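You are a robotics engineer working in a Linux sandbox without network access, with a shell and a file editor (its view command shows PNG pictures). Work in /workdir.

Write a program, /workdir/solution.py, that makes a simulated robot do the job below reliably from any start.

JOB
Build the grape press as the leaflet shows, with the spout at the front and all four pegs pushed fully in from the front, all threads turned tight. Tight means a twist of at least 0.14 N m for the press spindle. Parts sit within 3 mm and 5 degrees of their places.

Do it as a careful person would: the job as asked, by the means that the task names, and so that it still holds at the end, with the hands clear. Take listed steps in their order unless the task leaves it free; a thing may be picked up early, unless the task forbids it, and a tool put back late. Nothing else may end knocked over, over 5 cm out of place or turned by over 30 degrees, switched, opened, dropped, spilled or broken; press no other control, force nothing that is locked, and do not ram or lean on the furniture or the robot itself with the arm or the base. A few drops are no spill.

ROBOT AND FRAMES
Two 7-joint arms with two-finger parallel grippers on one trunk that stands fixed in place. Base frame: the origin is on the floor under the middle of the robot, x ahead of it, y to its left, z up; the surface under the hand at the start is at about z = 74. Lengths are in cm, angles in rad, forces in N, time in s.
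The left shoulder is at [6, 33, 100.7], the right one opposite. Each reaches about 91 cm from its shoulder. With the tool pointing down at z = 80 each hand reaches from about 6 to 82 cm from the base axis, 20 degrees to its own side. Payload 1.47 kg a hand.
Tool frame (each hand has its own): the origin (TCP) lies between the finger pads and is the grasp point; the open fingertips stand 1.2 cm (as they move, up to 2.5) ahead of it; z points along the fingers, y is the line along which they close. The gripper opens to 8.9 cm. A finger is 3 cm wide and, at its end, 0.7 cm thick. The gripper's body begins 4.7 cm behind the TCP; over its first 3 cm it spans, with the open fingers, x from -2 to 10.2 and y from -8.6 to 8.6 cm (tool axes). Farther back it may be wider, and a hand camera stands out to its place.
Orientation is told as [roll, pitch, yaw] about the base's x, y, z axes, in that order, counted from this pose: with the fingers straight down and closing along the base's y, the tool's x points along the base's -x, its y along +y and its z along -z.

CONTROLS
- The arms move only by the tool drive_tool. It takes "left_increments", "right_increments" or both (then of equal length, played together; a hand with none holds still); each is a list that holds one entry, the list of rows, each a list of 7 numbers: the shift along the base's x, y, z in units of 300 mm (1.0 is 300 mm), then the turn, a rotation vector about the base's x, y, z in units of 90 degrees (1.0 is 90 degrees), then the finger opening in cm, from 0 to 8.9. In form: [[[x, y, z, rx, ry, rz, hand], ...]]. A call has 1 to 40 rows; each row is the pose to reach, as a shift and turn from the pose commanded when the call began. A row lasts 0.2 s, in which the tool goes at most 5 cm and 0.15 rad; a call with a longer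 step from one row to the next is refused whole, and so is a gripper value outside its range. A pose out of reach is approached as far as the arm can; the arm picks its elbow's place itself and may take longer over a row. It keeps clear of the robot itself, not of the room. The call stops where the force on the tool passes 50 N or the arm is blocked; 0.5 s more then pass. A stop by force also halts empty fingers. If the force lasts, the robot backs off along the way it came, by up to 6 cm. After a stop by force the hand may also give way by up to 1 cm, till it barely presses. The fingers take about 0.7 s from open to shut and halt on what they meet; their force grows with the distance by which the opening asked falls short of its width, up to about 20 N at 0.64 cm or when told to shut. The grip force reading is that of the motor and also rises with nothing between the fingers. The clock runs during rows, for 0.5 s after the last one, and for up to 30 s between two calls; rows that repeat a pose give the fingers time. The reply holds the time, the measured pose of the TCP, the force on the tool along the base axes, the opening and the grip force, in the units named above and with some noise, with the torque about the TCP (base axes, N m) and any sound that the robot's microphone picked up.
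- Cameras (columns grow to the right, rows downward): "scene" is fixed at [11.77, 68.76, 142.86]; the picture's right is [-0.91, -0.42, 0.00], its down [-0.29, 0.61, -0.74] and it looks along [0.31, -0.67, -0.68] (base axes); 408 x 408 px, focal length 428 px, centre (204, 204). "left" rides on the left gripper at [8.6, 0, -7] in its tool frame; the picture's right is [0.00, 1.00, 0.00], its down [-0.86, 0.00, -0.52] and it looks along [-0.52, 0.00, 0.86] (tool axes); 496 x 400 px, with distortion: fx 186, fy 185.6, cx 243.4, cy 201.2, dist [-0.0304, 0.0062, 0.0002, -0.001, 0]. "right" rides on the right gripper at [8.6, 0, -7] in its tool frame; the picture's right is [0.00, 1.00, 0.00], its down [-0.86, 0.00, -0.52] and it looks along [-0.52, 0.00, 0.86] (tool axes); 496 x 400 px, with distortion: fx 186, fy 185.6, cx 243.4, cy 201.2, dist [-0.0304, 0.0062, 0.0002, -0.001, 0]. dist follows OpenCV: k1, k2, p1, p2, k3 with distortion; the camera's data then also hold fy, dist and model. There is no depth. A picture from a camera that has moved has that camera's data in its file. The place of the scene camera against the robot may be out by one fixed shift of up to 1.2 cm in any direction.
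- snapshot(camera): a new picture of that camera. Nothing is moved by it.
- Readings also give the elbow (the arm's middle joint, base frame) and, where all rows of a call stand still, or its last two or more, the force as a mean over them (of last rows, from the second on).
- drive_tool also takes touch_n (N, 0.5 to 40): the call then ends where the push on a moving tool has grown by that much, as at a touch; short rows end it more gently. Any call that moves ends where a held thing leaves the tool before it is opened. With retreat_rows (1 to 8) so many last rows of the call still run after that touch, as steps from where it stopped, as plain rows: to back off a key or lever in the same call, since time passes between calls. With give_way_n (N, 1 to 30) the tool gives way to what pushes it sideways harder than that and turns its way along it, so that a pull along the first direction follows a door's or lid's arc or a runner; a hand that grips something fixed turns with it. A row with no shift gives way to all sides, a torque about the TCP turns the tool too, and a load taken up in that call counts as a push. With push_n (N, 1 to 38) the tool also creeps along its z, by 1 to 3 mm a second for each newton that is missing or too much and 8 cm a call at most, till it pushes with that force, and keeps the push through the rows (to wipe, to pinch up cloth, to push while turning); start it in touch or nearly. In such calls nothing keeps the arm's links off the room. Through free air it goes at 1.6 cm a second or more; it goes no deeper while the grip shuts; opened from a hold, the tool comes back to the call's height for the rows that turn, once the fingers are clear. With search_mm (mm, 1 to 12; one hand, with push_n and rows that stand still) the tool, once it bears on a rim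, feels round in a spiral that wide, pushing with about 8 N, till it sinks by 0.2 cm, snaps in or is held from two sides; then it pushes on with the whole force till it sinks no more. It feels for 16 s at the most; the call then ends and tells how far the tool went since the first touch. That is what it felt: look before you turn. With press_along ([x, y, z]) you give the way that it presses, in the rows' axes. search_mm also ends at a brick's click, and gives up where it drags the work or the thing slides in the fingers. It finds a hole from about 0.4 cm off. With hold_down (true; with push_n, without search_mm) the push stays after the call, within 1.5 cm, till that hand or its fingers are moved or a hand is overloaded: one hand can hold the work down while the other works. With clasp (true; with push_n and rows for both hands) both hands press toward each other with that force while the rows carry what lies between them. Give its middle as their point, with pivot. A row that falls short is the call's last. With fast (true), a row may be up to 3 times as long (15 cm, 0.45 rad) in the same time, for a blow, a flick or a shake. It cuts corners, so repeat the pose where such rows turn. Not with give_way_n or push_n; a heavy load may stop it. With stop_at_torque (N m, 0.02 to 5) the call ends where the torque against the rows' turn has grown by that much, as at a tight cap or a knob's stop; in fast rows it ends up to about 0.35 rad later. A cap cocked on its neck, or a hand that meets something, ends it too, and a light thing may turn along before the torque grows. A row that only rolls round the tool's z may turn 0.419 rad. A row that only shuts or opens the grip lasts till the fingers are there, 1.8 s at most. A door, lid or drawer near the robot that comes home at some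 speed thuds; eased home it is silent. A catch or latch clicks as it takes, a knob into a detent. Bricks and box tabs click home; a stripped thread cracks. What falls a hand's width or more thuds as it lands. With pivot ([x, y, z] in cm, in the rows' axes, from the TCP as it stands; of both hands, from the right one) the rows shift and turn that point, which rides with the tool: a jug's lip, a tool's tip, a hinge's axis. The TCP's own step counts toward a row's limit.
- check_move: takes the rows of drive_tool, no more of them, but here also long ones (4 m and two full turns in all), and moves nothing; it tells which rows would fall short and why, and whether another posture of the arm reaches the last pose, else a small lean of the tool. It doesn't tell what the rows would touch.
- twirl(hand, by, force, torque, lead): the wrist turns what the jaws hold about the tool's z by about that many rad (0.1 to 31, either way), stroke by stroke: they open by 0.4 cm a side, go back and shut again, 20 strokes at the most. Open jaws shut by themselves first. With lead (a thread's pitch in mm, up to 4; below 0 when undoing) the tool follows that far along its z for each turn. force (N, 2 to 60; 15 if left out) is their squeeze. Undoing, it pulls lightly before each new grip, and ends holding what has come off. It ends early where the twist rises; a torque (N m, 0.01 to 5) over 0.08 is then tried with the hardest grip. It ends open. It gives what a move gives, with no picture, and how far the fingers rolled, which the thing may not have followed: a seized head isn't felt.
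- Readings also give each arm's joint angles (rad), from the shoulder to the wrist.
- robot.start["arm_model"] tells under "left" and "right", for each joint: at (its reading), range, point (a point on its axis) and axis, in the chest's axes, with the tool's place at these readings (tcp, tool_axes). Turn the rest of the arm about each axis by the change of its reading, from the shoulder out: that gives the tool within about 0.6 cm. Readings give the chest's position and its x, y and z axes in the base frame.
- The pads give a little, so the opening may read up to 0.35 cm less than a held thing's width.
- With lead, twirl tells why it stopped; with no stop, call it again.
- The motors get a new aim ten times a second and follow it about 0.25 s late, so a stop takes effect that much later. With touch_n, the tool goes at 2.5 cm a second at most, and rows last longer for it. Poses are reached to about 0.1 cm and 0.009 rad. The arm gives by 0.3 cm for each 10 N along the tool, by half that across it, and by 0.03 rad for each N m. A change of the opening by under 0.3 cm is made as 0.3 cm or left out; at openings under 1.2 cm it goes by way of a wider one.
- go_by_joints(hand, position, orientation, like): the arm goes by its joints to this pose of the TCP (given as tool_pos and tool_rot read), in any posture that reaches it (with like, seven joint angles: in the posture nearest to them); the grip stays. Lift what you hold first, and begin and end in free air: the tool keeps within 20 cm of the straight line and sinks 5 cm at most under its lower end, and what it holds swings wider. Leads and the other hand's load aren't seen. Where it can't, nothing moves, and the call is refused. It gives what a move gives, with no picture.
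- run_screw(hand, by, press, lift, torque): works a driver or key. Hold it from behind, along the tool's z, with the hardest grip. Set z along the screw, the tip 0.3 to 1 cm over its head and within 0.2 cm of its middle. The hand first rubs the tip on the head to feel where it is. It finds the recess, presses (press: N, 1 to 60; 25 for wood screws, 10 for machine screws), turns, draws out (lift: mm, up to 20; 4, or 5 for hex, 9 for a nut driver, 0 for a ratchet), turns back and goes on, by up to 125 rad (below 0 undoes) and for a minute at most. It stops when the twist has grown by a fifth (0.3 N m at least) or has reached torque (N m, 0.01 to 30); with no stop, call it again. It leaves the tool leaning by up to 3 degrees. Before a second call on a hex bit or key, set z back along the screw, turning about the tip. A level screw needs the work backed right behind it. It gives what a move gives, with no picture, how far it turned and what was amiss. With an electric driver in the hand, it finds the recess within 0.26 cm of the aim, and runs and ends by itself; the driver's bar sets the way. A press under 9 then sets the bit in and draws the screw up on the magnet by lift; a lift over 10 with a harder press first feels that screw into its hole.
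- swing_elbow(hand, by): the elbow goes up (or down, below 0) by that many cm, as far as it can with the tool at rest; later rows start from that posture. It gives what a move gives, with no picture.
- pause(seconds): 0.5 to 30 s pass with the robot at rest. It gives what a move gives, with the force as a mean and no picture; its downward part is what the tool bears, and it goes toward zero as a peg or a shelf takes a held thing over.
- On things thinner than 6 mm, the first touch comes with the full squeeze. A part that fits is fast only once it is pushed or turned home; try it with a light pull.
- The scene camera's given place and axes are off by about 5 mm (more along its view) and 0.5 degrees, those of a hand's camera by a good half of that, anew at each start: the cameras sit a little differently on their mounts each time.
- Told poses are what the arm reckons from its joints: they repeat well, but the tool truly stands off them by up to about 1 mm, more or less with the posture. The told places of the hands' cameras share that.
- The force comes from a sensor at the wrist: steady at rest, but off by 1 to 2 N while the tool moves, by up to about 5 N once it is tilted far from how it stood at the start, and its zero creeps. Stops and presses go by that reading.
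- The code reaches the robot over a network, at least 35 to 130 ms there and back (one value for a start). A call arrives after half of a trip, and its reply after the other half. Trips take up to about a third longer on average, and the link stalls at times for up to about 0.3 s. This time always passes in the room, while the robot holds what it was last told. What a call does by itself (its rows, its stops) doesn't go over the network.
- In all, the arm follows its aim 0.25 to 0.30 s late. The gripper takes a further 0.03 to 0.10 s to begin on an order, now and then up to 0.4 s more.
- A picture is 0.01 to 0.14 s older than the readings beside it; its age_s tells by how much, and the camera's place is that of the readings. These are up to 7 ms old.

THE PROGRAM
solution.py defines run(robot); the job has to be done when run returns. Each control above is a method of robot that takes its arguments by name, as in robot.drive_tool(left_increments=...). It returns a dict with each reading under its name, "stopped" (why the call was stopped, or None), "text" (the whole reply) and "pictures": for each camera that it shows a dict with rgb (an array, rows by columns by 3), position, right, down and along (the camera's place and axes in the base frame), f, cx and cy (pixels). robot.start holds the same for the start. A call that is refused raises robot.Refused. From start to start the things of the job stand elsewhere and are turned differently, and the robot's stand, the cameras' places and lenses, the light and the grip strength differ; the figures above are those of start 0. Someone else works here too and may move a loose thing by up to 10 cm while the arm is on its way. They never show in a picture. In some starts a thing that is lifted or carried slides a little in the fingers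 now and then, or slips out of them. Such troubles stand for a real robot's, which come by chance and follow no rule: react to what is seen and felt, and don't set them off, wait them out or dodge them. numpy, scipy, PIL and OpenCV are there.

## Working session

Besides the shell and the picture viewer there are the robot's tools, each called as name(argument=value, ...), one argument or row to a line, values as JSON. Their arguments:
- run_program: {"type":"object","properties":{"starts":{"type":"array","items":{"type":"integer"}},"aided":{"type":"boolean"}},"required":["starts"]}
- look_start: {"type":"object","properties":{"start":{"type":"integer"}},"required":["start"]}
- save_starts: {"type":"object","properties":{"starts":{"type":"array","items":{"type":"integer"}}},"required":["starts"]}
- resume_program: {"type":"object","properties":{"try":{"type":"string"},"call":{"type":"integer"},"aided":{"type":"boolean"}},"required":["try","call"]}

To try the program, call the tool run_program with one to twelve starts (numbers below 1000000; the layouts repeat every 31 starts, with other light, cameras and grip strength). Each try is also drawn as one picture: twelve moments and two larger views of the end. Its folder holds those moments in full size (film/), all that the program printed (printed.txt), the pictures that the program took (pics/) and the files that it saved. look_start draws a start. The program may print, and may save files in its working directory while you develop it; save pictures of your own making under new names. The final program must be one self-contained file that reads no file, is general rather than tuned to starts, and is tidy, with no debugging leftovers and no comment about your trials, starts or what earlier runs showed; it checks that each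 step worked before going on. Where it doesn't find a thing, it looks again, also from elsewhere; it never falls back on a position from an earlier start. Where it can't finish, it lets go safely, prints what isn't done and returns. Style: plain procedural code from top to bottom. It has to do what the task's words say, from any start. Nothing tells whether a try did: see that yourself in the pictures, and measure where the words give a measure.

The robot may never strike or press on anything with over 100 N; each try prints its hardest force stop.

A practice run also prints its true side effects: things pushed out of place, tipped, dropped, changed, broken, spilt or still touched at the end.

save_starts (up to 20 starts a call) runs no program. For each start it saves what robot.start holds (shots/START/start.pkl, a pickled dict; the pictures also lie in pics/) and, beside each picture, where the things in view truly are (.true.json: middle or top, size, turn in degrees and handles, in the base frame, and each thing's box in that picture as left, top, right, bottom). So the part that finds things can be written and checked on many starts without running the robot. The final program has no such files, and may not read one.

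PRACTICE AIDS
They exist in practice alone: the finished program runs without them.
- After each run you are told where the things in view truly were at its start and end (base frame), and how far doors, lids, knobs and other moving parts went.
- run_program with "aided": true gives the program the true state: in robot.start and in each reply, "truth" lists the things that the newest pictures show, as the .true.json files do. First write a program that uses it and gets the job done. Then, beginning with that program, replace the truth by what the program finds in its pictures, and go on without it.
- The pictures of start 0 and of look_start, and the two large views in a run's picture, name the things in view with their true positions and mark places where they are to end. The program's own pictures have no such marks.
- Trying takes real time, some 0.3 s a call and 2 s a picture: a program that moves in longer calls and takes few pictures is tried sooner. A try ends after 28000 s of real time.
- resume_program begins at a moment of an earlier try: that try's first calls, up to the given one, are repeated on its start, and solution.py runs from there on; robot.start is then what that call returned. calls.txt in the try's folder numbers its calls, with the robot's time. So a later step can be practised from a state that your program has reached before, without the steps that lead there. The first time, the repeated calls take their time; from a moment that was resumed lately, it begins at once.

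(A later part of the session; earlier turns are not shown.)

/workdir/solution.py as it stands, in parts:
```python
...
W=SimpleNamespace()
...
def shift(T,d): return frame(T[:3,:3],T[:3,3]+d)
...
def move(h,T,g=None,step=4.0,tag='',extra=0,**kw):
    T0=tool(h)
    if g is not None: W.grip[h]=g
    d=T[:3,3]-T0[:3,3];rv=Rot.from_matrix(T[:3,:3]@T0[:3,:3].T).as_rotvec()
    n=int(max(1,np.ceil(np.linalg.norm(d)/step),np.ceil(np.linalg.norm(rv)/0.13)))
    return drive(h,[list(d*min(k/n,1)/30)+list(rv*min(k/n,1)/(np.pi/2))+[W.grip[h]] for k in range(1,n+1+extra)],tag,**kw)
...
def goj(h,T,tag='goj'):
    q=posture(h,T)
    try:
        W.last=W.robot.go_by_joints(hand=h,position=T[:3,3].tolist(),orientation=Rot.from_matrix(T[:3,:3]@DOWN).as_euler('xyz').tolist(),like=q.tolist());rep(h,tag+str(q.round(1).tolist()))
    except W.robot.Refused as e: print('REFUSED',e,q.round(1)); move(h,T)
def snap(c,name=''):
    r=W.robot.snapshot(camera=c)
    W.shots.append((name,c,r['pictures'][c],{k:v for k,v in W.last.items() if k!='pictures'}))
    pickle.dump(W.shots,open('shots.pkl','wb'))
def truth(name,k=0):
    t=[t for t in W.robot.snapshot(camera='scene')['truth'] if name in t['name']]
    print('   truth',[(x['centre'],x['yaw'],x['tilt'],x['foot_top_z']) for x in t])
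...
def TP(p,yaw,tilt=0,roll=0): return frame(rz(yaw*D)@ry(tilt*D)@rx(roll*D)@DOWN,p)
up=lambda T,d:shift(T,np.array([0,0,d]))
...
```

```bash
cd /workdir && cat dev/ex2.py && echo ------- && tail -n 120 solution.py
```

```text
import numpy as np, pickle, time
from types import SimpleNamespace
from scipy.spatial.transform import Rotation as Rot
W=SimpleNamespace()
D=np.pi/180
DOWN=np.diag([-1.,1,-1])
def rotv(v): return Rot.from_rotvec(v).as_matrix()
def rx(a): return rotv([a,0,0])
def ry(a): return rotv([0,a,0])
def rz(a): return rotv([0,0,a])
def frame(R,t):
    T=np.eye(4);T[:3,:3]=R;T[:3,3]=t;return T
def shift(T,d): return frame(T[:3,:3],T[:3,3]+d)
inv=np.linalg.inv
def tool(h): return frame(Rot.from_euler('xyz',W.last[h+'_tool_rot']).as_matrix()@DOWN,W.last[h+'_tool_pos'])
def fk(h,q):
    arm=W.arm[h];n=len(q)
    R=np.tile(np.eye(3),(n,1,1));t=np.tile(W.chest,(n,1));axes=[];pts=[]
    for i in range(7):
        a,p=arm['axis'][i],arm['point'][i]
        axes.append(R@a);pts.append(R@p+t)
        Ri=rotv((q[:,i]-arm['at'][i])[:,None]*a)
        t=t+np.einsum('nij,nj->ni',R,p-Ri@p);R=R@Ri
    return R@arm['tool_axes'].T,R@arm['tcp']+t,np.stack(axes,1),np.stack(pts,1)
def ik(h,T,q,iters=60,pull=0.15):
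    lo,hi=W.arm[h]['range'].T;q=q.copy()
    for it in range(iters):
        R,p,a,c=fk(h,q)
        e=np.hstack([(T[:,:3,3]-p)/30,Rot.from_matrix(T[:,:3,:3]@R.transpose(0,2,1)).as_rotvec()])
        J=np.concatenate([np.cross(a,p[:,None]-c)/30,a],2).transpose(0,2,1)
        Ji=J.transpose(0,2,1)@inv(J@J.transpose(0,2,1)+0.002*np.eye(6))
        g=np.zeros_like(q);g[:,2]=-q[:,2]*pull*(it<iters-8)
        dq=(Ji@(e-(J@g[...,None])[...,0])[...,None])[...,0]+g
        q+=dq*np.minimum(1,0.5/np.abs(dq).max(1,keepdims=True).clip(1e-9))
        q[:,[0,2,4,6]]=(q[:,[0,2,4,6]]+np.pi)%(2*np.pi)-np.pi
        q[:,[1,3,5]]=np.clip(q[:,[1,3,5]],lo[[1,3,5]],hi[[1,3,5]])
    return q,np.linalg.norm(e,axis=1)
def posture(h,T):
    az=np.arctan2(T[1,3]-W.arm[h]['point'][0][1],T[0,3]-6)*W.arm[h]['axis'][0][2]
    seeds=np.array([[az,0,0,1.9,a,b,c] for a,b in((0,1.2),(0,-0.8),(1.5,0.8),(-1.5,0.8)) for c in(-2,0,2)])
    q,e=ik(h,np.tile(T,(len(seeds),1,1)),seeds)
    lo,hi=W.arm[h]['range'].T
    m=np.minimum(q-lo,hi-q).min(1)
    cost=100*e+np.maximum(0,0.5-m)*10+0.3*np.abs(q[:,4])+np.abs(q[:,2])
    return q[cost.argmin()]
def init(robot):
    W.robot=robot;W.last=robot.start;W.shots=[];W.grip={'left':8.9,'right':8.9}
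    W.chest=np.array([0,0,100.7])
    W.arm={h:{k:np.array(v,float) for k,v in a.items()} for h,a in robot.start.get('arm_model',None).items()}
    W.grip={h:robot.start[h+'_grip_width'] for h in W.grip}
def rep(h,tag=''):
    r=W.last
    print(f"[{tag}] t{r['t']} p{r[h+'_tool_pos']} r{r[h+'_tool_rot']} F{r[h+'_wrist_force']} M{r[h+'_torque']} w{r[h+'_grip_width']} gf{r[h+'_grip_force']} q{np.round(r[h+'_joint angles'],1).tolist()} stop={r['stopped']}")
    known=('t:','left_','right_','chest','left joints','right joints','truth','stops so far')
    for l in r['text'].split('\n'):
        if not l.startswith(known): print('    |',l[:300])
def drive(h,rows,tag='',**kw):
    W.last=W.robot.drive_tool(**{h+'_increments':[rows]},**kw);rep(h,tag);return W.last
def move(h,T,g=None,step=4.0,tag='',extra=0,**kw):
    T0=tool(h)
    if g is not None: W.grip[h]=g
    d=T[:3,3]-T0[:3,3];rv=Rot.from_matrix(T[:3,:3]@T0[:3,:3].T).as_rotvec()
    n=int(max(1,np.ceil(np.linalg.norm(d)/step),np.ceil(np.linalg.norm(rv)/0.13)))
    return drive(h,[list(d*min(k/n,1)/30)+list(rv*min(k/n,1)/(np.pi/2))+[W.grip[h]] for k in range(1,n+1+extra)],tag,**kw)
def still(h,n=2,g=None,tag='',**kw):
    if g is not None: W.grip[h]=g
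    return drive(h,[[0,0,0,0,0,0,W.grip[h]]]*n,tag,**kw)
def goj(h,T,tag='goj'):
    q=posture(h,T)
    try:
        W.last=W.robot.go_by_joints(hand=h,position=T[:3,3].tolist(),orientation=Rot.from_matrix(T[:3,:3]@DOWN).as_euler('xyz').tolist(),like=q.tolist());rep(h,tag+str(q.round(1).tolist()))
    except W.robot.Refused as e: print('REFUSED',e,q.round(1)); move(h,T)
def snap(c,name=''):
    r=W.robot.snapshot(camera=c)
    W.shots.append((name,c,r['pictures'][c],{k:v for k,v in W.last.items() if k!='pictures'}))
    pickle.dump(W.shots,open('shots.pkl','wb'))
def truth(name,k=0):
    t=[t for t in W.robot.snapshot(camera='scene')['truth'] if name in t['name']]
    print('   truth',[(x['centre'],x['yaw'],x['tilt'],x['foot_top_z']) for x in t])
def tipz(w): return 2.5-1.3*(w/8.9)**2.2
def TP(p,yaw,tilt=0,roll=0): return frame(rz(yaw*D)@ry(tilt*D)@rx(roll*D)@DOWN,p)
up=lambda T,d:shift(T,np.array([0,0,d]))

def pick(h,G,w,name):
    A=lambda d:G@frame(np.eye(3),[0,0,-d])
    still(h,1,g=w); goj(h,up(G,15)); move(h,A(4)); move(h,G,step=1,tag='at'); snap(h,name+'_at')
    still(h,2,g=0,tag='closed'); move(h,up(tool(h),3),step=1,tag='lift'); still(h,4,tag='weigh'); snap(h,name+'_held'); 
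-------
    lo,hi=W.arm[h]['range'].T
    m=np.minimum(q-lo,hi-q).min(1)
    cost=100*e+np.maximum(0,0.5-m)*10+0.3*np.abs(q[:,4])+np.abs(q[:,2])
    return q[cost.argmin()]
def init(robot):
    W.robot=robot;W.last=robot.start;W.shots=[];W.grip={'left':8.9,'right':8.9}
    W.chest=np.array([0,0,100.7])
    W.arm={h:{k:np.array(v,float) for k,v in a.items()} for h,a in robot.start.get('arm_model',None).items()}
    W.grip={h:robot.start[h+'_grip_width'] for h in W.grip}
def rep(h,tag=''):
    r=W.last
    print(f"[{tag}] t{r['t']} p{r[h+'_tool_pos']} r{r[h+'_tool_rot']} F{r[h+'_wrist_force']} M{r[h+'_torque']} w{r[h+'_grip_width']} gf{r[h+'_grip_force']} q{np.round(r[h+'_joint angles'],1).tolist()} stop={r['stopped']}")
    known=('t:','left_','right_','chest','left joints','right joints','truth','stops so far')
    for l in r['text'].split('\n'):
        if not l.startswith(known): print('    |',l[:300])
def drive(h,rows,tag='',**kw):
    W.last=W.robot.drive_tool(**{h+'_increments':[rows]},**kw);rep(h,tag);return W.last
def move(h,T,g=None,step=4.0,tag='',extra=0,**kw):
    T0=tool(h)
    if g is not None: W.grip[h]=g
    d=T[:3,3]-T0[:3,3];rv=Rot.from_matrix(T[:3,:3]@T0[:3,:3].T).as_rotvec()
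    n=int(max(1,np.ceil(np.linalg.norm(d)/step),np.ceil(np.linalg.norm(rv)/0.13)))
    return drive(h,[list(d*min(k/n,1)/30)+list(rv*min(k/n,1)/(np.pi/2))+[W.grip[h]] for k in range(1,n+1+extra)],tag,**kw)
def still(h,n=2,g=None,tag='',**kw):
    if g is not None: W.grip[h]=g
    return drive(h,[[0,0,0,0,0,0,W.grip[h]]]*n,tag,**kw)
def goj(h,T,tag='goj'):
    q=posture(h,T)
    try:
        W.last=W.robot.go_by_joints(hand=h,position=T[:3,3].tolist(),orientation=Rot.from_matrix(T[:3,:3]@DOWN).as_euler('xyz').tolist(),like=q.tolist());rep(h,tag+str(q.round(1).tolist()))
    except W.robot.Refused as e: print('REFUSED',e,q.round(1)); move(h,T)
def snap(c,name=''):
    r=W.robot.snapshot(camera=c)
    W.shots.append((name,c,r['pictures'][c],{k:v for k,v in W.last.items() if k!='pictures'}))
    pickle.dump(W.shots,open('shots.pkl','wb'))
def truth(name,k=0):
    t=[t for t in W.robot.snapshot(camera='scene')['truth'] if name in t['name']]
    print('   truth',[(x['centre'],x['yaw'],x['tilt'],x['foot_top_z']) for x in t])
def tipz(w): return 2.5-1.3*(w/8.9)**2.2
def TP(p,yaw,tilt=0,roll=0): return frame(rz(yaw*D)@ry(tilt*D)@rx(roll*D)@DOWN,p)
up=lambda T,d:shift(T,np.array([0,0,d]))

def pick(h,G,w,name):
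    A=lambda d:G@frame(np.eye(3),[0,0,-d])
    still(h,1,g=w); goj(h,up(G,15)); move(h,A(4)); move(h,G,step=1,tag='at'); snap(h,name+'_at')
    still(h,2,g=0,tag='closed'); move(h,up(tool(h),3),step=1,tag='lift'); still(h,4,tag='weigh'); snap(h,name+'_held'); 
def run(robot):
    init(robot); h='right'
    goj('left',TP([35,45,108],180))
    B=np.array([50.05,-12.0,80.])
    pan=frame(rz(111*D),[41.2,-35.7,74]); g=TP([6.35,0,0.6],90,0,0); g=frame(ry(8.5*D),[6.3,0,0.7])@TP([0,0,2.5],90)
    pick(h,pan@g,3.0,'pan'); truth('pan')
    P=frame(np.eye(3),B)@g
    move(h,up(tool(h),10)); move(h,up(P,3))
    move(h,up(P,-1),step=0.3,touch_n=3,tag='down'); still(h,2,g=2.0); move(h,up(tool(h),12)); truth('pan')
    bk=frame(rz(-30*D),[60.1,-24.4,74]); g=TP([4.8,0,7.5-2.0+2.5],-90)
    pick(h,bk@g,3.0,'basket')
    P=frame(rz(-90*D),B+[0,0,0.4])@g
    move(h,up(tool(h),10)); move(h,up(P,3))
    move(h,up(P,-1),step=0.3,touch_n=3,tag='down'); still(h,2,g=2.4); move(h,up(tool(h),12))
    g=TP([0,0,1.5+2.3],180); 
    pick(h,frame(np.eye(3),[39,-60.3,74])@g,5.0,'plate')
    P=frame(np.eye(3),B+[0,0,7.5+0.4])@g
    move(h,up(tool(h),16)); move(h,up(P,2))
    move(h,up(P,-5),step=0.3,touch_n=3,tag='down'); still(h,2,g=4.4); move(h,up(tool(h),12))
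    g=TP([0,0,0.6+2.2],180); 
    pick(h,frame(np.eye(3),[57.7,-48,74])@g,6.0,'block')
    P=frame(np.eye(3),[B[0],B[1],89])@g
    move(h,up(tool(h),18)); move(h,up(P,2))
    move(h,up(P,-1),step=0.3,touch_n=3,tag='down'); still(h,2,g=6); move(h,up(tool(h),12)); truth('block')
    move(h,TP([35,-50,108],180))
    h='left'
    for L,s in ((frame(rz(178.8*D)@rx(90*D),[68.4,6.6,75.6]),-1),(frame(rz(-67.3*D)@rx(90*D),[31.5,31.2,75.6]),1)):
        T=frame(rz(90*D),B+[0,s*10.5,6.2])
        P=TP(T[:3,3]+[-1.6,0,3.8],180,75 if s<0 else 60); g=inv(T)@P
        c=[L@frame(S,[0,0,0])@g for S in (np.eye(3),rz(np.pi),rx(np.pi),ry(np.pi))]
        c=[G for G in c if G[2,2]<0]
        G=max(c,key=lambda G:G[1,2] if s<0 else -G[0,2])
        if s<0:
            still(h,1,g=5.4); goj(h,TP([55,10,105],90)); move(h,up(G,7)); move(h,G,step=1); still(h,2,g=0); move(h,up(G,5)); move(h,shift(G,np.array([-8,8,28])))
        else:
            pick(h,G,5.4,'post%d'%s); move(h,up(tool(h),25))
        move(h,TP([48,5,110],180,30)); goj(h,up(P,16)); move(h,up(P,4.2),tag='over'); snap(h,'post_over%d'%s)
        move(h,up(P,-0.5),step=0.3,touch_n=5,tag='down'); still(h,2,g=5.4); move(h,tool(h)@frame(np.eye(3),[0,0,-5])); move(h,up(tool(h),14)); truth('press post')
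        move(h,TP([45,15,112],180,0))
    goj(h,TP([40,45,110],180))
    h='right'
    H=frame(rz(-32.3*D),[34.65,12.4,74])
    def peg(k,s,z):
        L=H@frame(np.eye(3),[-2.75,k,2.4])
        g=TP([-1.4,0,-0.5],180,45)@frame(np.eye(3),[0,0,-2.5])
        goj(h,TP([35,-5,105],180))
        pick(h,L@g,3.2,'peg%d'%k)
        P=frame(np.eye(3),B+[-2.4,s*10.5,z])@g
        X=lambda d:shift(P,np.array([d,0,0]))
        move(h,up(tool(h),10+z)); move(h,up(X(-7),5)); move(h,X(-6.3),tag='before'); snap(h,'peg_before%d'%k)
        move(h,X(0.3),step=0.3,touch_n=5,tag='in')
        for f in (12,18,25):
            still(h,10,push_n=f,press_along=[1,0,0],tag='push%d'%f)
        snap(h,'peg_in%d'%k)
        still(h,2,g=3.2); move(h,tool(h)@frame(np.eye(3),[0,0,-6])); move(h,up(tool(h),10))
        goj(h,TP([35,-40,105],180)); truth('walnut')
    peg(-6.9,-1,-1.8); peg(-2.3,1,-1.8)
    h='left'
    L=frame(rz(-3.55*D),[48.25,27.5,74]); g=TP([0,0,1.0+2.2],90)
    pick(h,L@g,6.6,'beam')
    P=frame(np.eye(3),B+[0,0,12.4])@g
    move(h,up(tool(h),25)); move(h,up(P,4.2)); snap(h,'beam_over'); truth('beam')
    move(h,up(P,-0.5),step=0.3,touch_n=5,tag='down'); still(h,5,push_n=10,tag='push'); still(h,2,g=6.6); move(h,up(tool(h),5)); move(h,TP([40,45,110],180));truth('beam')
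    h='right'
    peg(2.3,-1,14.2); peg(6.9,1,14.2)
    h='left'
    L=frame(rz(2*D),[69.6,21.45,74]); g=TP([0,0,7.6+2.3],90)
    goj(h,TP([60,21,105],92)); still(h,1,g=5.2); move(h,up(L@g,6)); move(h,L@g,step=1); snap(h,'sp_at'); still(h,2,g=0,tag='closed'); move(h,up(tool(h),3)); still(h,3,tag='weigh'); snap(h,'sp_held')
    P=frame(rz(180*D),[B[0],B[1],96.2])@g
    move(h,TP([55,20,112],90));move(h,TP([52,0,112],180)); move(h,up(P,1.0),tag='over'); snap(h,'sp_over'); truth('spindle')
    move(h,up(P,-6),step=0.3,touch_n=4,tag='down'); truth('spindle')
    for k in range(4):
        drive(h,[[0,0,0,0,0,-(i+1)*0.13/(np.pi/2),0] for i in range(6)],push_n=4,tag='turn'); truth('spindle')
    print(W.last['text'])
```

```bash
cd /workdir && cat dev/m_vis.py && echo ------- && cat dev/measure.py
```

```text
import numpy as np, cv2
from scipy.spatial import cKDTree
from scipy.spatial.transform import Rotation as Rot
def rotv(v): return Rot.from_rotvec(v).as_matrix()
def make_view(p,cam):
    rgb=np.ascontiguousarray(p['rgb'])
    lab=cv2.cvtColor(rgb.astype(np.float32)/255,cv2.COLOR_RGB2Lab)
    feat=cv2.GaussianBlur(lab*np.float32([1,1.5,1.5]),(0,0),0.6)
    A=np.array([p['right'],p['down'],p['along']],float)
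    u,_,vt=np.linalg.svd(A)
    free=np.ones(rgb.shape[:2],np.uint8)
    poly=np.array([[0,330],[85,290],[100,270],[148,226],[170,226],[192,255],[178,325],[165,330],[322,330],[303,255],[312,226],[336,226],[385,270],[410,290],[496,330],[496,400],[0,400]])
    cv2.fillPoly(free,[poly],0)
    return dict(rgb=rgb,feat=feat,A0=u@vt,o0=np.array(p['position'],float),cam=cam,f=np.array([p['f'],p.get('fy',p['f'])]),c=np.array([p['cx'],p['cy']]),dist=np.array(p.get('dist',np.zeros(5))),free=free)
def campose(v,d):
    A=rotv(d[3:])@v['A0']
    return A,v['o0']+v['A0'].T@d[:3]
def project(v,Ao,X):
    A,o=Ao
    P=(X-o)@A.T
    z=np.maximum(P[...,2],1e-3)
    x=P[...,0]/z;y=P[...,1]/z
    k1,k2,p1,p2,k3=v['dist']
    r2=np.minimum(x*x+y*y,5)
    g=1+r2*(k1+r2*(k2+r2*k3))
    return np.stack([(x*g+2*p1*x*y+p2*(r2+2*x*x))*v['f'][0]+v['c'][0],(y*g+p1*(r2+2*y*y)+2*p2*x*y)*v['f'][1]+v['c'][1]],-1),P
def box(c,s,solid=True): return (-1,np.array(c,float),np.array(s,float)/2,solid)
def cyl(ax,c,d,l,solid=True):
    h=np.full(3,d/2);h[ax]=l/2
    return (ax,np.array(c,float),h,solid)
def outline(model,eye,step):
    K=[];U=[];T=[];E=[];e=0
    for k,(ax,c,h,solid) in enumerate(model):
        segs=[]
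        if ax<0:
            for a in range(3):
                b,d=(a+1)%3,(a+2)%3
                n=max(2,int(2*h[a]/step))
                for sb in(-1,1):
                    for sd in(-1,1):
                        u=np.zeros((n,3));u[:,a]=((np.arange(n)+.5)/n*2-1)*max(0.3,1-0.15/h[a]);u[:,b]=sb;u[:,d]=sd
                        segs.append((u,np.tile(np.eye(3)[a],(n,1))))
        else:
            b,d=(ax+1)%3,(ax+2)%3
            n=max(12,int(2*np.pi*h[b]/step));an=np.arange(n)*2*np.pi/n
            for s in ((-1,1) if h[ax]>0 else (1,)):
                u=np.zeros((n,3));t=np.zeros((n,3))
                u[:,ax]=s;u[:,b]=np.cos(an);u[:,d]=np.sin(an);t[:,b]=-np.sin(an);t[:,d]=np.cos(an)
                segs.append((u,t))
            w=eye-c;rho=np.hypot(w[b],w[d])
            if solid and rho>h[b] and h[ax]>0.15:
                n=max(2,int(2*h[ax]/step))
                for s in(-1,1):
                    a=np.arctan2(w[d],w[b])+s*np.arccos(h[b]/rho)
                    u=np.zeros((n,3));u[:,ax]=((np.arange(n)+.5)/n*2-1)*max(0.3,1-0.15/h[ax]);u[:,b]=np.cos(a);u[:,d]=np.sin(a)
                    segs.append((u,np.tile(np.eye(3)[ax],(n,1))))
        for u,t in segs:
            K.append(np.full(len(u),k));U.append(u);T.append(t);E.append(np.full(len(u),e));e+=1
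    return np.concatenate(K),np.concatenate(U),np.concatenate(T),np.concatenate(E)
def points(model,K,U):
    C=np.array([m[1] for m in model]);H=np.array([m[2] for m in model])
    return C[K]+H[K]*U
def hidden(model,eye,X,shrink=0.04):
    d=X-eye;d=np.where(np.abs(d)<1e-9,1e-9,d);hid=np.zeros(len(X),bool)
    for ax,c,h,solid in model:
        if not solid: continue
        h=h-shrink;o=eye-c
        t1=(-h-o)/d;t2=(h-o)/d;lo=np.minimum(t1,t2);hi=np.maximum(t1,t2)
        if ax<0: a=lo.max(1);b=hi.min(1)
        else:
            i,j=(ax+1)%3,(ax+2)%3
            qa=d[:,i]**2+d[:,j]**2;qb=d[:,i]*o[i]+d[:,j]*o[j];qc=o[i]**2+o[j]**2-h[i]**2
            disc=qb*qb-qa*qc;s=np.sqrt(np.maximum(disc,0))
            a=np.maximum(lo[:,ax],(-qb-s)/qa);b=np.where(disc>0,np.minimum(hi[:,ax],(-qb+s)/qa),-1)
        hid|=(a<b)&(a<1)&(b>0)
    return hid
def visible_edges(v,Ao,model,R,t,others=(),step=0.4):
    eye=R.T@(Ao[1]-t)
    K,U,T,E=outline(model,eye,step)
    X=points(model,K,U);ok=~hidden(model,eye,X)
    W=X@R.T+t
    for m2,R2,t2 in others: ok&=~hidden(m2,R2.T@(Ao[1]-t2),(W-t2)@R2)
    uv,P=project(v,Ao,W);uv2,_=project(v,Ao,W+0.05*T@R.T)
    h,w=v['free'].shape
    ok&=(P[:,2]>2)&(uv[:,0]>4)&(uv[:,0]<w-5)&(uv[:,1]>4)&(uv[:,1]<h-5)
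    ij=np.clip(np.round(uv).astype(int),0,[w-1,h-1]);ok&=v['free'][ij[:,1],ij[:,0]]>0
    tg=uv2-uv;L=np.linalg.norm(tg,axis=1);ok&=L>0.3*0.05*v['f'][0]/np.maximum(P[:,2],1)
    tg/=L[:,None]+1e-9
    K,U,E,uv,tg=K[ok],U[ok],E[ok],uv[ok],tg[ok]
    n=np.stack([-tg[:,1],tg[:,0]],1)
    lone=np.ones(len(K),bool)
    if len(K)>1:
        pr=cKDTree(uv).query_pairs(6,output_type='ndarray');i,j=pr.T
        gap=np.abs(((uv[i]-uv[j])*n[i]).sum(1))
        bad=(E[i]!=E[j])&(np.abs((n[i]*n[j]).sum(1))>0.9)&(gap<3)&(gap>0.02)
        lone[i[bad]]=False;lone[j[bad]]=False
    return K,U,uv,n,lone
def find_edges(v,uv,n,reach):
    s=np.arange(-reach-1,reach+1.01,0.5)
    tg=np.stack([n[:,1],-n[:,0]],1)
    prof=0
    for k in(-1.2,0,1.2):
        q=(uv[:,None]+s[None,:,None]*n[:,None]+k*tg[:,None]).astype(np.float32)
        prof=prof+cv2.remap(v['feat'],q[...,0],q[...,1],cv2.INTER_LINEAR,borderMode=cv2.BORDER_REPLICATE)/3
    g=np.linalg.norm(prof[:,2:]-prof[:,:-2],axis=2);s=s[1:-1]
    peak=(g[:,1:-1]>=g[:,:-2])&(g[:,1:-1]>g[:,2:])
    sc=np.where(peak,np.minimum(g[:,1:-1],15)*np.exp(-0.5*(s[1:-1]/(0.7*reach))**2),0)
    b=sc.argmax(1)+1;i=np.arange(len(uv))
    g0,g1,g2=g[i,b-1],g[i,b],g[i,b+1]
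    off=s[b]+0.25*(g0-g2)/np.minimum(g0-2*g1+g2,-1e-6)
    strength=np.where(sc.max(1)>0,g1,0)
    return np.where(strength>0,off,0),strength
-------
import sys,pickle; sys.path.insert(0,'dev')
from m_vis import *
from scipy.optimize import least_squares
D=np.pi/180
sh=pickle.load(open('runs/005_start0/shots.pkl','rb'))
V={n:make_view(p,c) for n,c,p,r in sh if not n.startswith('leaf')}
Rz=lambda a:Rot.from_euler('z',a,degrees=True).as_matrix()
Rx=lambda a:Rot.from_euler('x',a,degrees=True).as_matrix()
P=dict(
 bx=50.09,by=-12.08,ba=0,sill_l=27.4,sill_w=4.8,top=6.0,bot=2.2,ch_l=14.2,ch_o=7.0,ch_top=6.0,ms=10.6,ml=2.7,mw=1.7,hz=4.2,hd=1.1,foot_y=5.1,foot_w=3.2,foot_l=19.4,stud=5.1,stud_d=1.4,stud_h=0.9,
 mx=48.2,my=27.5,ma=-4,beam_l=27.4,beam_w=4.8,beam_h=3.6,bms=10.6,bml=2.7,bmw=1.7,bhz=1.8,bhd=1.1,nut_d=4.0,nut_h=0.2,nut_i=2.2,
 p1x=31.5,p1y=31.2,p1a=-67,p2x=68.4,p2y=6.6,p2a=179,post_w=3.6,post_t=3.2,post_b=13.0,post_l=19.4,ten_w=2.6,ten_t=1.6,ph=8.3,phd=1.1,
 hx=59.5,hy=17,ha=0,h_l=23.,h_w=8.,h_h=3.8,h_r=-7.4,h_rd=2.3,h_m1=2.,h_m2=8.4,h_ml=2.8,h_mw=1.8,
 gx=34.6,gy=12.4,ga=-32,g_l=19.,g_w=5.2,g_h=2.6,g_s=4.6,peg_z=2.5,peg_d=1.0,peg_hd=1.8,peg_hl=2.0,peg_0=-4.8,peg_1=2.8,
 sx=69.6,sy=21.4,sa=2,sp_h=9.7,hub_d=3.2,hub_0=7.2,bar_d=1.2,bar_z=8.4,bar_l=10.,ball=1.6,th_d=2.0,th_0=1.5,tip_d=1.4,
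 nx=41.7-0.45,ny=-36.9+1.17,na=111,pan_d=13.2,pan_i=12.4,pan_h=2.,sp_l=9.1,sp_w=2.6,sp_hh=1.5,
 kx=60.1,ky=-24.4,bk_d=10.2,bk_i=8.6,bk_h=7.5,
 tx=57.7,ty=-48.,bl_d=4.0,bl_h=2.4,
 lx=39.,ly=-60.3,pl_d=8.2,pl_h=1.0,ph_d=3.0,ph_h=3.2,pin_d=0.8,pin_h=4.2)
for c in 'lr':
    for i in range(6): P[f'c{c}{i}']=0.
def bodies(P):
    class p: pass
    p.__dict__; p=type('p',(),P)
    zc=(p.top+p.bot)/2;hh=p.top-p.bot
    base=[box((0,0,zc),(p.sill_w,p.sill_l,hh))]
    for s in(-1,1):
        base+=[box((s*(p.ch_o+p.sill_w/2)/2,0,(p.ch_top+p.bot)/2),(p.ch_o-p.sill_w/2,p.ch_l,p.ch_top-p.bot)),box((0,s*p.foot_y,p.bot/2),(p.foot_l,p.foot_w,p.bot)),
          box((0,s*p.ms,zc),(p.mw,p.ml,hh),False),cyl(0,(0,s*p.ms,p.hz),p.hd,p.sill_w,False)]
        for u in(-1,1): base+=[cyl(2,(s*p.stud,u*p.stud,p.top+p.stud_h/2),p.stud_d,p.stud_h)]
    beam=[box((0,0,p.beam_h/2),(p.beam_w,p.beam_l,p.beam_h)),cyl(2,(0,0,p.beam_h+p.nut_h),p.nut_d,0,False),cyl(2,(0,0,p.beam_h+p.nut_h),p.nut_i,0,False)]
    for s in(-1,1): beam+=[box((0,s*p.bms,p.beam_h/2),(p.bmw,p.bml,p.beam_h),False),cyl(0,(0,s*p.bms,p.bhz),p.bhd,p.beam_w,False)]
    post=[box((0,0,0),(p.post_w,p.post_t,p.post_b))]
    for s in(-1,1): post+=[box((0,0,s*(p.post_l+p.post_b)/4),(p.ten_w,p.ten_t,(p.post_l-p.post_b)/2)),cyl(1,(0,0,s*p.ph),p.phd,p.ten_t,False)]
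    hold=[box((0,0,p.h_h/2),(p.h_w,p.h_l,p.h_h)),cyl(2,(0,p.h_r,p.h_h),p.h_rd,0,False)]+[box((0,m,p.h_h/2),(p.h_mw,p.h_ml,p.h_h),False) for m in(p.h_m1,p.h_m2)]
    pegs=[box((0,0,p.g_h/2),(p.g_w,p.g_l,p.g_h))]
    for k in(-1.5,-.5,.5,1.5):
        pegs+=[cyl(0,(p.peg_0+p.peg_hl/2,k*p.g_s,p.peg_z),p.peg_hd,p.peg_hl),cyl(0,((p.peg_0+p.peg_hl+p.peg_1)/2,k*p.g_s,p.peg_z),p.peg_d,p.peg_1-p.peg_0-p.peg_hl)]
    spin=[cyl(2,(0,0,(p.sp_h+p.hub_0)/2),p.hub_d,p.sp_h-p.hub_0),cyl(1,(0,0,p.bar_z),p.bar_d,p.bar_l),cyl(2,(0,0,(p.hub_0+p.th_0)/2),p.th_d,p.hub_0-p.th_0),cyl(2,(0,0,p.th_0/2),p.tip_d,p.th_0)]
    pan=[cyl(2,(0,0,p.pan_h/2),p.pan_d,p.pan_h),cyl(2,(0,0,p.pan_h),p.pan_i,0,False),box((-(p.sp_l+6)/2,0,p.sp_hh/2),(p.sp_l-6,p.sp_w,p.sp_hh))]
    bk=[cyl(2,(0,0,p.bk_h/2),p.bk_d,p.bk_h),cyl(2,(0,0,p.bk_h),p.bk_i,0,False)]
    bl=[cyl(2,(0,0,p.bl_h/2),p.bl_d,p.bl_h)]
    pl=[cyl(2,(0,0,p.pl_h/2),p.pl_d,p.pl_h),cyl(2,(0,0,(p.pl_h+p.ph_h)/2),p.ph_d,p.ph_h-p.pl_h),cyl(2,(0,0,(p.pin_h+p.ph_h)/2),p.pin_d,p.pin_h-p.ph_h)]
    T=lambda x,y,z=0:np.array([x,y,74+z])
    return [(base,Rz(p.ba),T(p.bx,p.by)),(beam,Rz(p.ma),T(p.mx,p.my)),(post,Rz(p.p1a)@Rx(90),T(p.p1x,p.p1y,p.post_t/2)),(post,Rz(p.p2a)@Rx(90),T(p.p2x,p.p2y,p.post_t/2)),
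      (hold,Rz(p.ha),T(p.hx,p.hy)),(pegs,Rz(p.ga),T(p.gx,p.gy)),(spin,Rz(p.sa),T(p.sx,p.sy)),(pan,Rz(p.na-90+90),T(p.nx,p.ny)),(bk,np.eye(3),T(p.kx,p.ky)),(bl,np.eye(3),T(p.tx,p.ty)),(pl,np.eye(3),T(p.lx,p.ly))]
P['nx']=41.7+1.25*np.cos(111*D);P['ny']=-36.9+1.25*np.sin(111*D)
def cal(P,c): return np.array([P[f'c{c[0]}{i}'] for i in range(6)])*[1,1,1,.05,.05,.05]
keys=list(P);x0=np.array([P[k] for k in keys],float)
def measure(P,reach):
    B=bodies(P);obs=[]
    for n,v in V.items():
        Ao=campose(v,cal(P,v['cam']))
        for i,(m,R,t) in enumerate(B):
            if np.linalg.norm(t-Ao[1])>30: continue
            K,U,uv,nn,lone=visible_edges(v,Ao,m,R,t,B[:i]+B[i+1:],0.5)
            if lone.sum()<3: continue
            K,U,uv,nn=K[lone],U[lone],uv[lone],nn[lone]
            off,st=find_edges(v,uv,nn,reach);g=st>2.5
            obs.append((n,i,K[g],U[g],uv[g]+nn[g]*off[g,None],nn[g],np.minimum(st[g],8)/8))
    return obs
def resid(x,obs):
    P=dict(zip(keys,x));B=bodies(P);out=[];Ao={n:campose(v,cal(P,v['cam'])) for n,v in V.items()}
    for n,i,K,U,m,nn,w in obs:
        mod,R,t=B[i];uv,_=project(V[n],Ao[n],points(mod,K,U)@R.T+t)
        out.append(((uv-m)*nn).sum(1)*w)
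    return np.concatenate(out+[(x-x0)*2])
if __name__=='__main__':
    x=x0.copy()
    for reach in(6,5,4,3,2.5,2,2):
        obs=measure(dict(zip(keys,x)),reach)
        r=resid(x,obs);J=np.stack([(resid(x+1e-4*e,obs)-r)/1e-4 for e in np.eye(len(x))],1)
        dx=np.zeros(len(x))
        for it in range(8):
            rr=r+J@dx;w=1/(1+(rr/(reach/4))**2);w[-len(x):]=1
            dx=-np.linalg.solve(J.T@(J*w[:,None]),J.T@(w*r))
        x+=dx;print(reach,len(r),np.median(np.abs(r)))
    P=dict(zip(keys,x));print(' '.join(f'{k}={v:.2f}' for k,v in P.items()));pickle.dump(P,open('tmp/P.pkl','wb'))
    B=bodies(P)
    for n,v in V.items():
        im=cv2.resize(v['rgb'][:,:,::-1],None,fx=3,fy=3,interpolation=cv2.INTER_CUBIC);Ao=campose(v,cal(P,v['cam']))
        for i,(m,R,t) in enumerate(B):
            K,U,uv,nn,lone=visible_edges(v,Ao,m,R,t,B[:i]+B[i+1:],0.25)
            for q,l in zip(uv,lone): cv2.circle(im,(int((q[0]*3+1)*16),int((q[1]*3+1)*16)),16,(255,255,0) if l else (255,0,255),-1,cv2.LINE_AA,4)
        cv2.imwrite(f'tmp/ov_{n}.png',im)
```

```bash
cd /workdir && cat dev/log.sh dev/mont.py && tail -n 40 runs/011_start0/printed.txt | cut -c1-420 && ls runs/011_start0 runs/011_start0/pics | head -80
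```

```text
sed -E 's/stopped in row ([0-9]+) \((left|right) hand\): the force on the tool changed.*/touch row \1/; s/ q\[[^]]*\]//; s/stop=None//' $1/printed.txt | grep -v "| touch"
import sys,pickle,cv2,numpy as np
def mont(ims,cols,out):
    while len(ims)%cols: ims.append(np.zeros_like(ims[0]))
    cv2.imwrite(out,np.vstack([np.hstack(ims[i:i+cols]) for i in range(0,len(ims),cols)]))
if __name__=='__main__':
    sh=pickle.load(open(sys.argv[1]+'/shots.pkl','rb'))
    sc=float(sys.argv[2]); cols=int(sys.argv[3]); names=sys.argv[4:]
    ims=[]
    for n,c,p,r in sh:
        if any(n==k or (k.endswith('*') and n.startswith(k[:-1])) for k in names):
            im=cv2.resize(p['rgb'][:,:,::-1][:350],None,fx=sc,fy=sc,interpolation=cv2.INTER_CUBIC).copy()
            cv2.putText(im,n,(5,20),0,0.6,(255,255,0),2); ims.append(im)
    mont(ims,cols,'/workdir/tmp/a.png')
[] t349.8 p[59.98, 20.99, 105.0] r[0.0, 0.0, 1.602] F[-0.1, 0.3, 0.6] M[-0.03, -0.02, -0.01] w5.22 gf0.0 q[0.2, 0.3, -0.0, 1.5, 0.0, 1.4, -1.3] stop=None
[] t351.4 p[69.72, 21.44, 90.08] r[-0.002, 0.002, 1.607] F[0.2, -0.4, 1.6] M[0.05, 0.02, 0.0] w5.22 gf0.1 q[0.2, 0.7, -0.0, 1.3, 0.0, 1.2, -1.4] stop=None
[] t353.5 p[69.5, 21.47, 83.7] r[0.0, 0.002, 1.611] F[0.2, 0.3, 0.7] M[-0.02, 0.02, -0.01] w5.22 gf0.1 q[0.2, 0.7, 0.0, 1.4, 0.0, 1.0, -1.4] stop=None
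[closed] t354.9 p[69.52, 21.42, 83.78] r[0.002, -0.004, 1.611] F[-0.4, 0.2, 0.7] M[0.0, -0.05, -0.01] w0.0 gf16.4 q[0.2, 0.7, 0.0, 1.4, -0.0, 1.0, -1.3] stop=None
[] t355.9 p[69.49, 21.43, 86.72] r[0.002, -0.004, 1.611] F[-0.1, 0.1, 1.1] M[-0.01, -0.02, 0.0] w0.0 gf16.3 q[0.2, 0.7, 0.0, 1.3, -0.0, 1.1, -1.3] stop=None
[weigh] t357.1 p[69.48, 21.43, 86.67] r[0.002, -0.004, 1.611] F[0.0, 0.2, 0.8] M[-0.02, 0.0, 0.0] w0.0 gf15.9 q[0.2, 0.7, 0.0, 1.3, -0.0, 1.1, -1.3] stop=None
[] t360.3 p[55.01, 20.05, 112.01] r[-0.002, 0.003, 1.565] F[0.1, 0.3, 0.6] M[-0.02, 0.0, -0.01] w0.0 gf15.8 q[0.2, 0.1, 0.1, 1.5, -0.0, 1.6, -1.3] stop=None
[] t363.6 p[52.06, -0.02, 112.04] r[-0.001, 0.002, -3.136] F[-0.4, 0.7, 0.8] M[-0.11, -0.07, 0.0] w0.0 gf16.5 q[0.6, 0.4, 0.1, 1.1, -0.0, 1.7, 0.6] stop=None
[over] t366.8 p[50.07, -11.93, 107.09] r[0.001, -0.003, -1.573] F[-0.1, 0.0, 0.5] M[0.02, -0.02, 0.0] w0.0 gf16.1 q[0.8, 0.6, -0.1, 0.8, 0.1, 1.7, 2.3] stop=None
   truth [([68.7, 22.7, 75.8], 53.0, 76, [71.0, 80.6])]
[down] t373.2 p[50.04, -12.05, 100.16] r[0.002, -0.004, -1.574] F[-0.1, 0.7, 0.5] M[-0.1, -0.01, 0.0] w0.0 gf16.5 q[0.9, 0.6, -0.1, 1.2, 0.1, 1.4, 2.3] stop=None
   truth [([68.7, 22.7, 75.8], 53.0, 76, [71.0, 80.6])]
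[turn] t375.1 p[49.97, -12.04, 99.32] r[0.0, -0.002, -2.353] F[-0.1, 0.4, 0.8] M[-0.04, -0.02, 0.0] w0.0 gf16.6 q[0.8, 0.6, 0.0, 1.2, -0.0, 1.4, 1.6] stop=None
   truth [([68.7, 22.7, 75.8], 53.0, 76, [71.0, 80.6])]
[turn] t377.0 p[50.03, -12.13, 98.7] r[0.0, 0.0, -3.133] F[-0.3, 0.6, 0.4] M[-0.07, -0.06, -0.01] w0.0 gf15.8 q[0.7, 0.6, 0.2, 1.2, -0.1, 1.4, 0.9] stop=None
   truth [([68.7, 22.7, 75.8], 53.0, 76, [71.0, 80.6])]
[turn] t378.9 p[49.88, -12.21, 98.65] r[0.005, 0.002, 2.368] F[-1.5, -1.0, 4.9] M[-0.03, 0.04, 0.02] w0.0 gf14.4 q[0.6, 0.6, 0.3, 1.2, -0.2, 1.4, 0.1] stop=None
   truth [([68.7, 22.7, 75.8], 53.0, 76, [71.0, 80.6])]
[turn] t380.9 p[49.88, -12.22, 98.72] r[0.002, 0.007, 1.588] F[-1.1, -0.6, 4.4] M[-0.02, 0.01, 0.01] w0.0 gf16.5 q[0.5, 0.6, 0.4, 1.2, -0.2, 1.4, -0.6] stop=None
   truth [([68.7, 22.7, 75.8], 53.0, 76, [71.0, 80.6])]
t: 380.9
left_tool_pos: [49.88, -12.22, 98.72]
left_tool_rot: [0.002, 0.007, 1.588]
left_wrist_force: [-1.1, -0.6, 4.4]
left_torque: [-0.02, 0.01, 0.01]
left_grip_width: 0.0
left_grip_force: 16.5
left_joint angles: [0.532, 0.602, 0.412, 1.196, -0.227, 1.386, -0.635]
left_elbow: [22.7, 20.8, 122.12]
right_tool_pos: [35.01, -39.99, 104.99]
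right_tool_rot: [0.0, 0.003, 3.14]
right_wrist_force: [0.3, 0.3, 0.2]
right_torque: [-0.05, 0.04, 0.01]
right_grip_width: 3.15
right_grip_force: 0.1
right_joint angles: [-0.236, -0.627, 0.0, 2.36, 0.0, 1.403, -0.234]
right_elbow: [-6.6, -29.99, 127.48]
left joints allow a turn about the tool's z of: [2.618, -3.84]
chest position: [-0.01, 0.01, 100.68]
chest axes: [[1.0, 0.0, 0.0001], [0.0, 1.0, 0.0], [-0.0001, 0.0, 1.0]]
runs/011_start0:
calls.txt
film
film.png
pics
printed.txt
shots.pkl
solution.py

runs/011_start0/pics:
000_left.json
000_left.png
000_right.json
000_right.png
000_scene.json
000_scene.png
007_right.json
007_right.png
012_right.json
012_right.png
013_scene.json
013_scene.png
020_scene.json
020_scene.png
026_right.json
026_right.png
031_right.json
031_right.png
044_right.json
044_right.png
048_right.json
048_right.png
061_right.json
061_right.png
066_right.json
066_right.png
073_scene.json
073_scene.png
089_left.json
089_left.png
095_scene.json
095_scene.png
102_left.json
102_left.png
106_left.json
106_left.png
112_left.json
112_left.png
118_scene.json
118_scene.png
128_right.json
128_right.png
133_right.json
133_right.png
137_right.json
137_right.png
143_right.json
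143_right.png
149_scene.json
149_scene.png
156_right.json
156_right.png
161_right.json
161_right.png
165_right.json
165_right.png
171_right.json
171_right.png
177_scene.json
177_scene.png
182_left.json
182_left.png
186_left.json
186_left.png
190_left.json
190_left.png
191_scene.json
191_scene.png
197_scene.json
197_scene.png
```

View /workdir/start0/pics/000_scene.png

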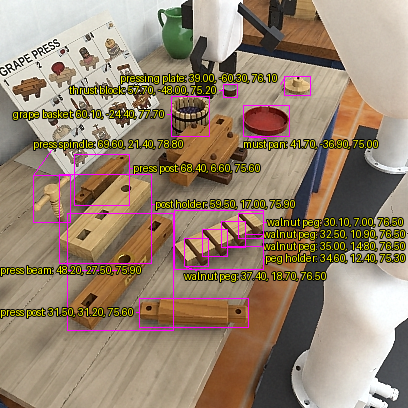

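```bash
cd /workdir && python dev/mont.py runs/011_start0 1.2 3 sp_at sp_held beam_at beam_held beam_over 'post_over*' && grep -n "truth" runs/011_start0/printed.txt | cut -c1-300; cat runs/011_start0/calls.txt | head -20
```

```text
9:   truth [([41.5, -36.7, 78.0], 21.0, 0, [77.0, 79.0])]
16:   truth [([48.8, -12.0, 81.0], -90.0, 0, [80.0, 82.0])]
56:   truth [([50.1, -12.0, 90.2], -55.0, 0, [89.0, 91.4])]
73:   truth [([31.5, 31.2, 75.6], -67.0, 90, [74.0, 77.2]), ([50.0, -22.5, 86.2], -90.0, 180, [76.5, 95.9])]
91:   truth [([50.0, -1.5, 86.2], -90.0, 180, [76.5, 95.9]), ([50.0, -22.5, 86.2], -90.0, 180, [76.5, 95.9])]
117:   truth [([37.4, 18.7, 76.5], -122.0, 90, [75.4, 77.5]), ([32.5, 10.9, 76.5], -122.0, 90, [75.4, 77.5]), ([35.0, 14.8, 76.5], -122.0, 90, [75.4, 77.5]), ([30.1, 7.0, 76.5], -122.0, 90, [75.4, 77.5])]
141:   truth [([37.4, 18.7, 76.5], -122.0, 90, [75.4, 77.5]), ([32.5, 10.9, 76.5], -122.0, 90, [75.4, 77.5]), ([35.0, 14.8, 76.5], -122.0, 90, [75.4, 77.5]), ([30.1, 7.0, 76.5], -122.0, 90, [75.4, 77.5])]
151:   truth [([50.1, -12.1, 98.5], 90.0, 0, [96.5, 100.4])]
158:   truth [([50.1, -12.0, 94.3], 90.0, 0, [92.4, 96.2])]
180:   truth [([37.4, 18.7, 76.5], -122.0, 90, [75.4, 77.5]), ([32.5, 10.9, 76.5], -122.0, 90, [75.4, 77.5]), ([35.0, 14.8, 76.5], -122.0, 90, [75.4, 77.5]), ([30.1, 7.0, 76.5], -122.0, 90, [75.4, 77.5])]
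201:   truth [([49.4, -1.4, 94.1], -90.0, 90, [93.1, 95.2]), ([32.5, 10.9, 76.5], -122.0, 90, [75.4, 77.5]), ([35.0, 14.8, 76.5], -122.0, 90, [75.4, 77.5]), ([30.1, 7.0, 76.5], -122.0, 90, [75.4, 77.5])]
212:   truth [([68.7, 22.7, 75.8], 53.0, 76, [71.0, 80.6])]
214:   truth [([68.7, 22.7, 75.8], 53.0, 76, [71.0, 80.6])]
216:   truth [([68.7, 22.7, 75.8], 53.0, 76, [71.0, 80.6])]
218:   truth [([68.7, 22.7, 75.8], 53.0, 76, [71.0, 80.6])]
220:   truth [([68.7, 22.7, 75.8], 53.0, 76, [71.0, 80.6])]
222:   truth [([68.7, 22.7, 75.8], 53.0, 76, [71.0, 80.6])]
1 3.1 s go_by_joints
2 4.6 s drive_tool
3 8.1 s go_by_joints
4 9.5 s drive_tool
5 11.1 s drive_tool
6 11.2 s snapshot
7 12.6 s drive_tool
8 14.1 s drive_tool
9 15.5 s drive_tool
10 15.6 s snapshot
11 15.7 s snapshot
12 16.9 s drive_tool
13 20.5 s drive_tool
14 23.4 s drive_tool
15 24.6 s drive_tool
16 25.9 s drive_tool
17 25.9 s snapshot
18 26.9 s drive_tool
19 31.0 s go_by_joints
20 32.2 s drive_tool
```

View /workdir/runs/011_start0/film.png

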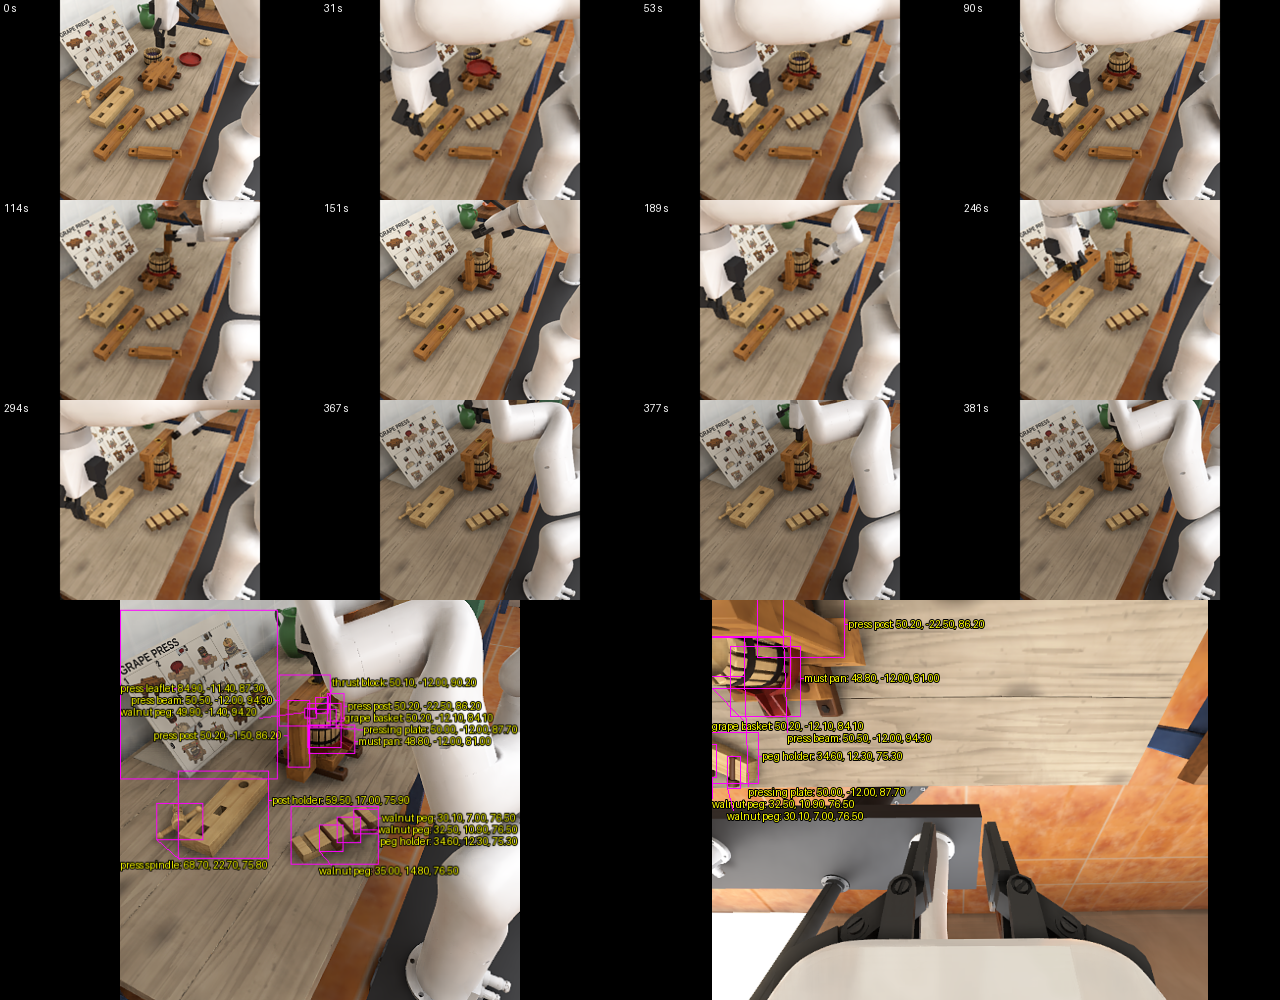

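```bash
cd /workdir && python - <<'E'
s=open('solution.py').read()
s=s.replace("move(h,up(G,5)); move(h,shift(G,np.array([-8,8,28])))","move(h,shift(G,np.array([-2,0,16]))); move(h,shift(G,np.array([-8,8,28])))")
s=s.replace("    goj(h,TP([40,45,110],180))\n    h='right'","    goj(h,TP([25,62,110],200))\n    h='right'")
s=s.replace("move(h,TP([40,45,110],180));truth('beam')","move(h,TP([40,45,110],180)); goj(h,TP([25,62,110],200));truth('beam')")
i=s.index("    move(h,up(P,-6),step=0.3,touch_n=4,tag='down'); truth('spindle')")
s=s[:i]+"    move(h,up(P,-6),step=0.3,touch_n=4,tag='down'); truth('spindle'); snap(h,'sp_down')\n    print(W.last['text'])\n"
open('solution.py','w').write(s)
E
cp solution.py dev/exp12.py
```

```text
(no output)
```

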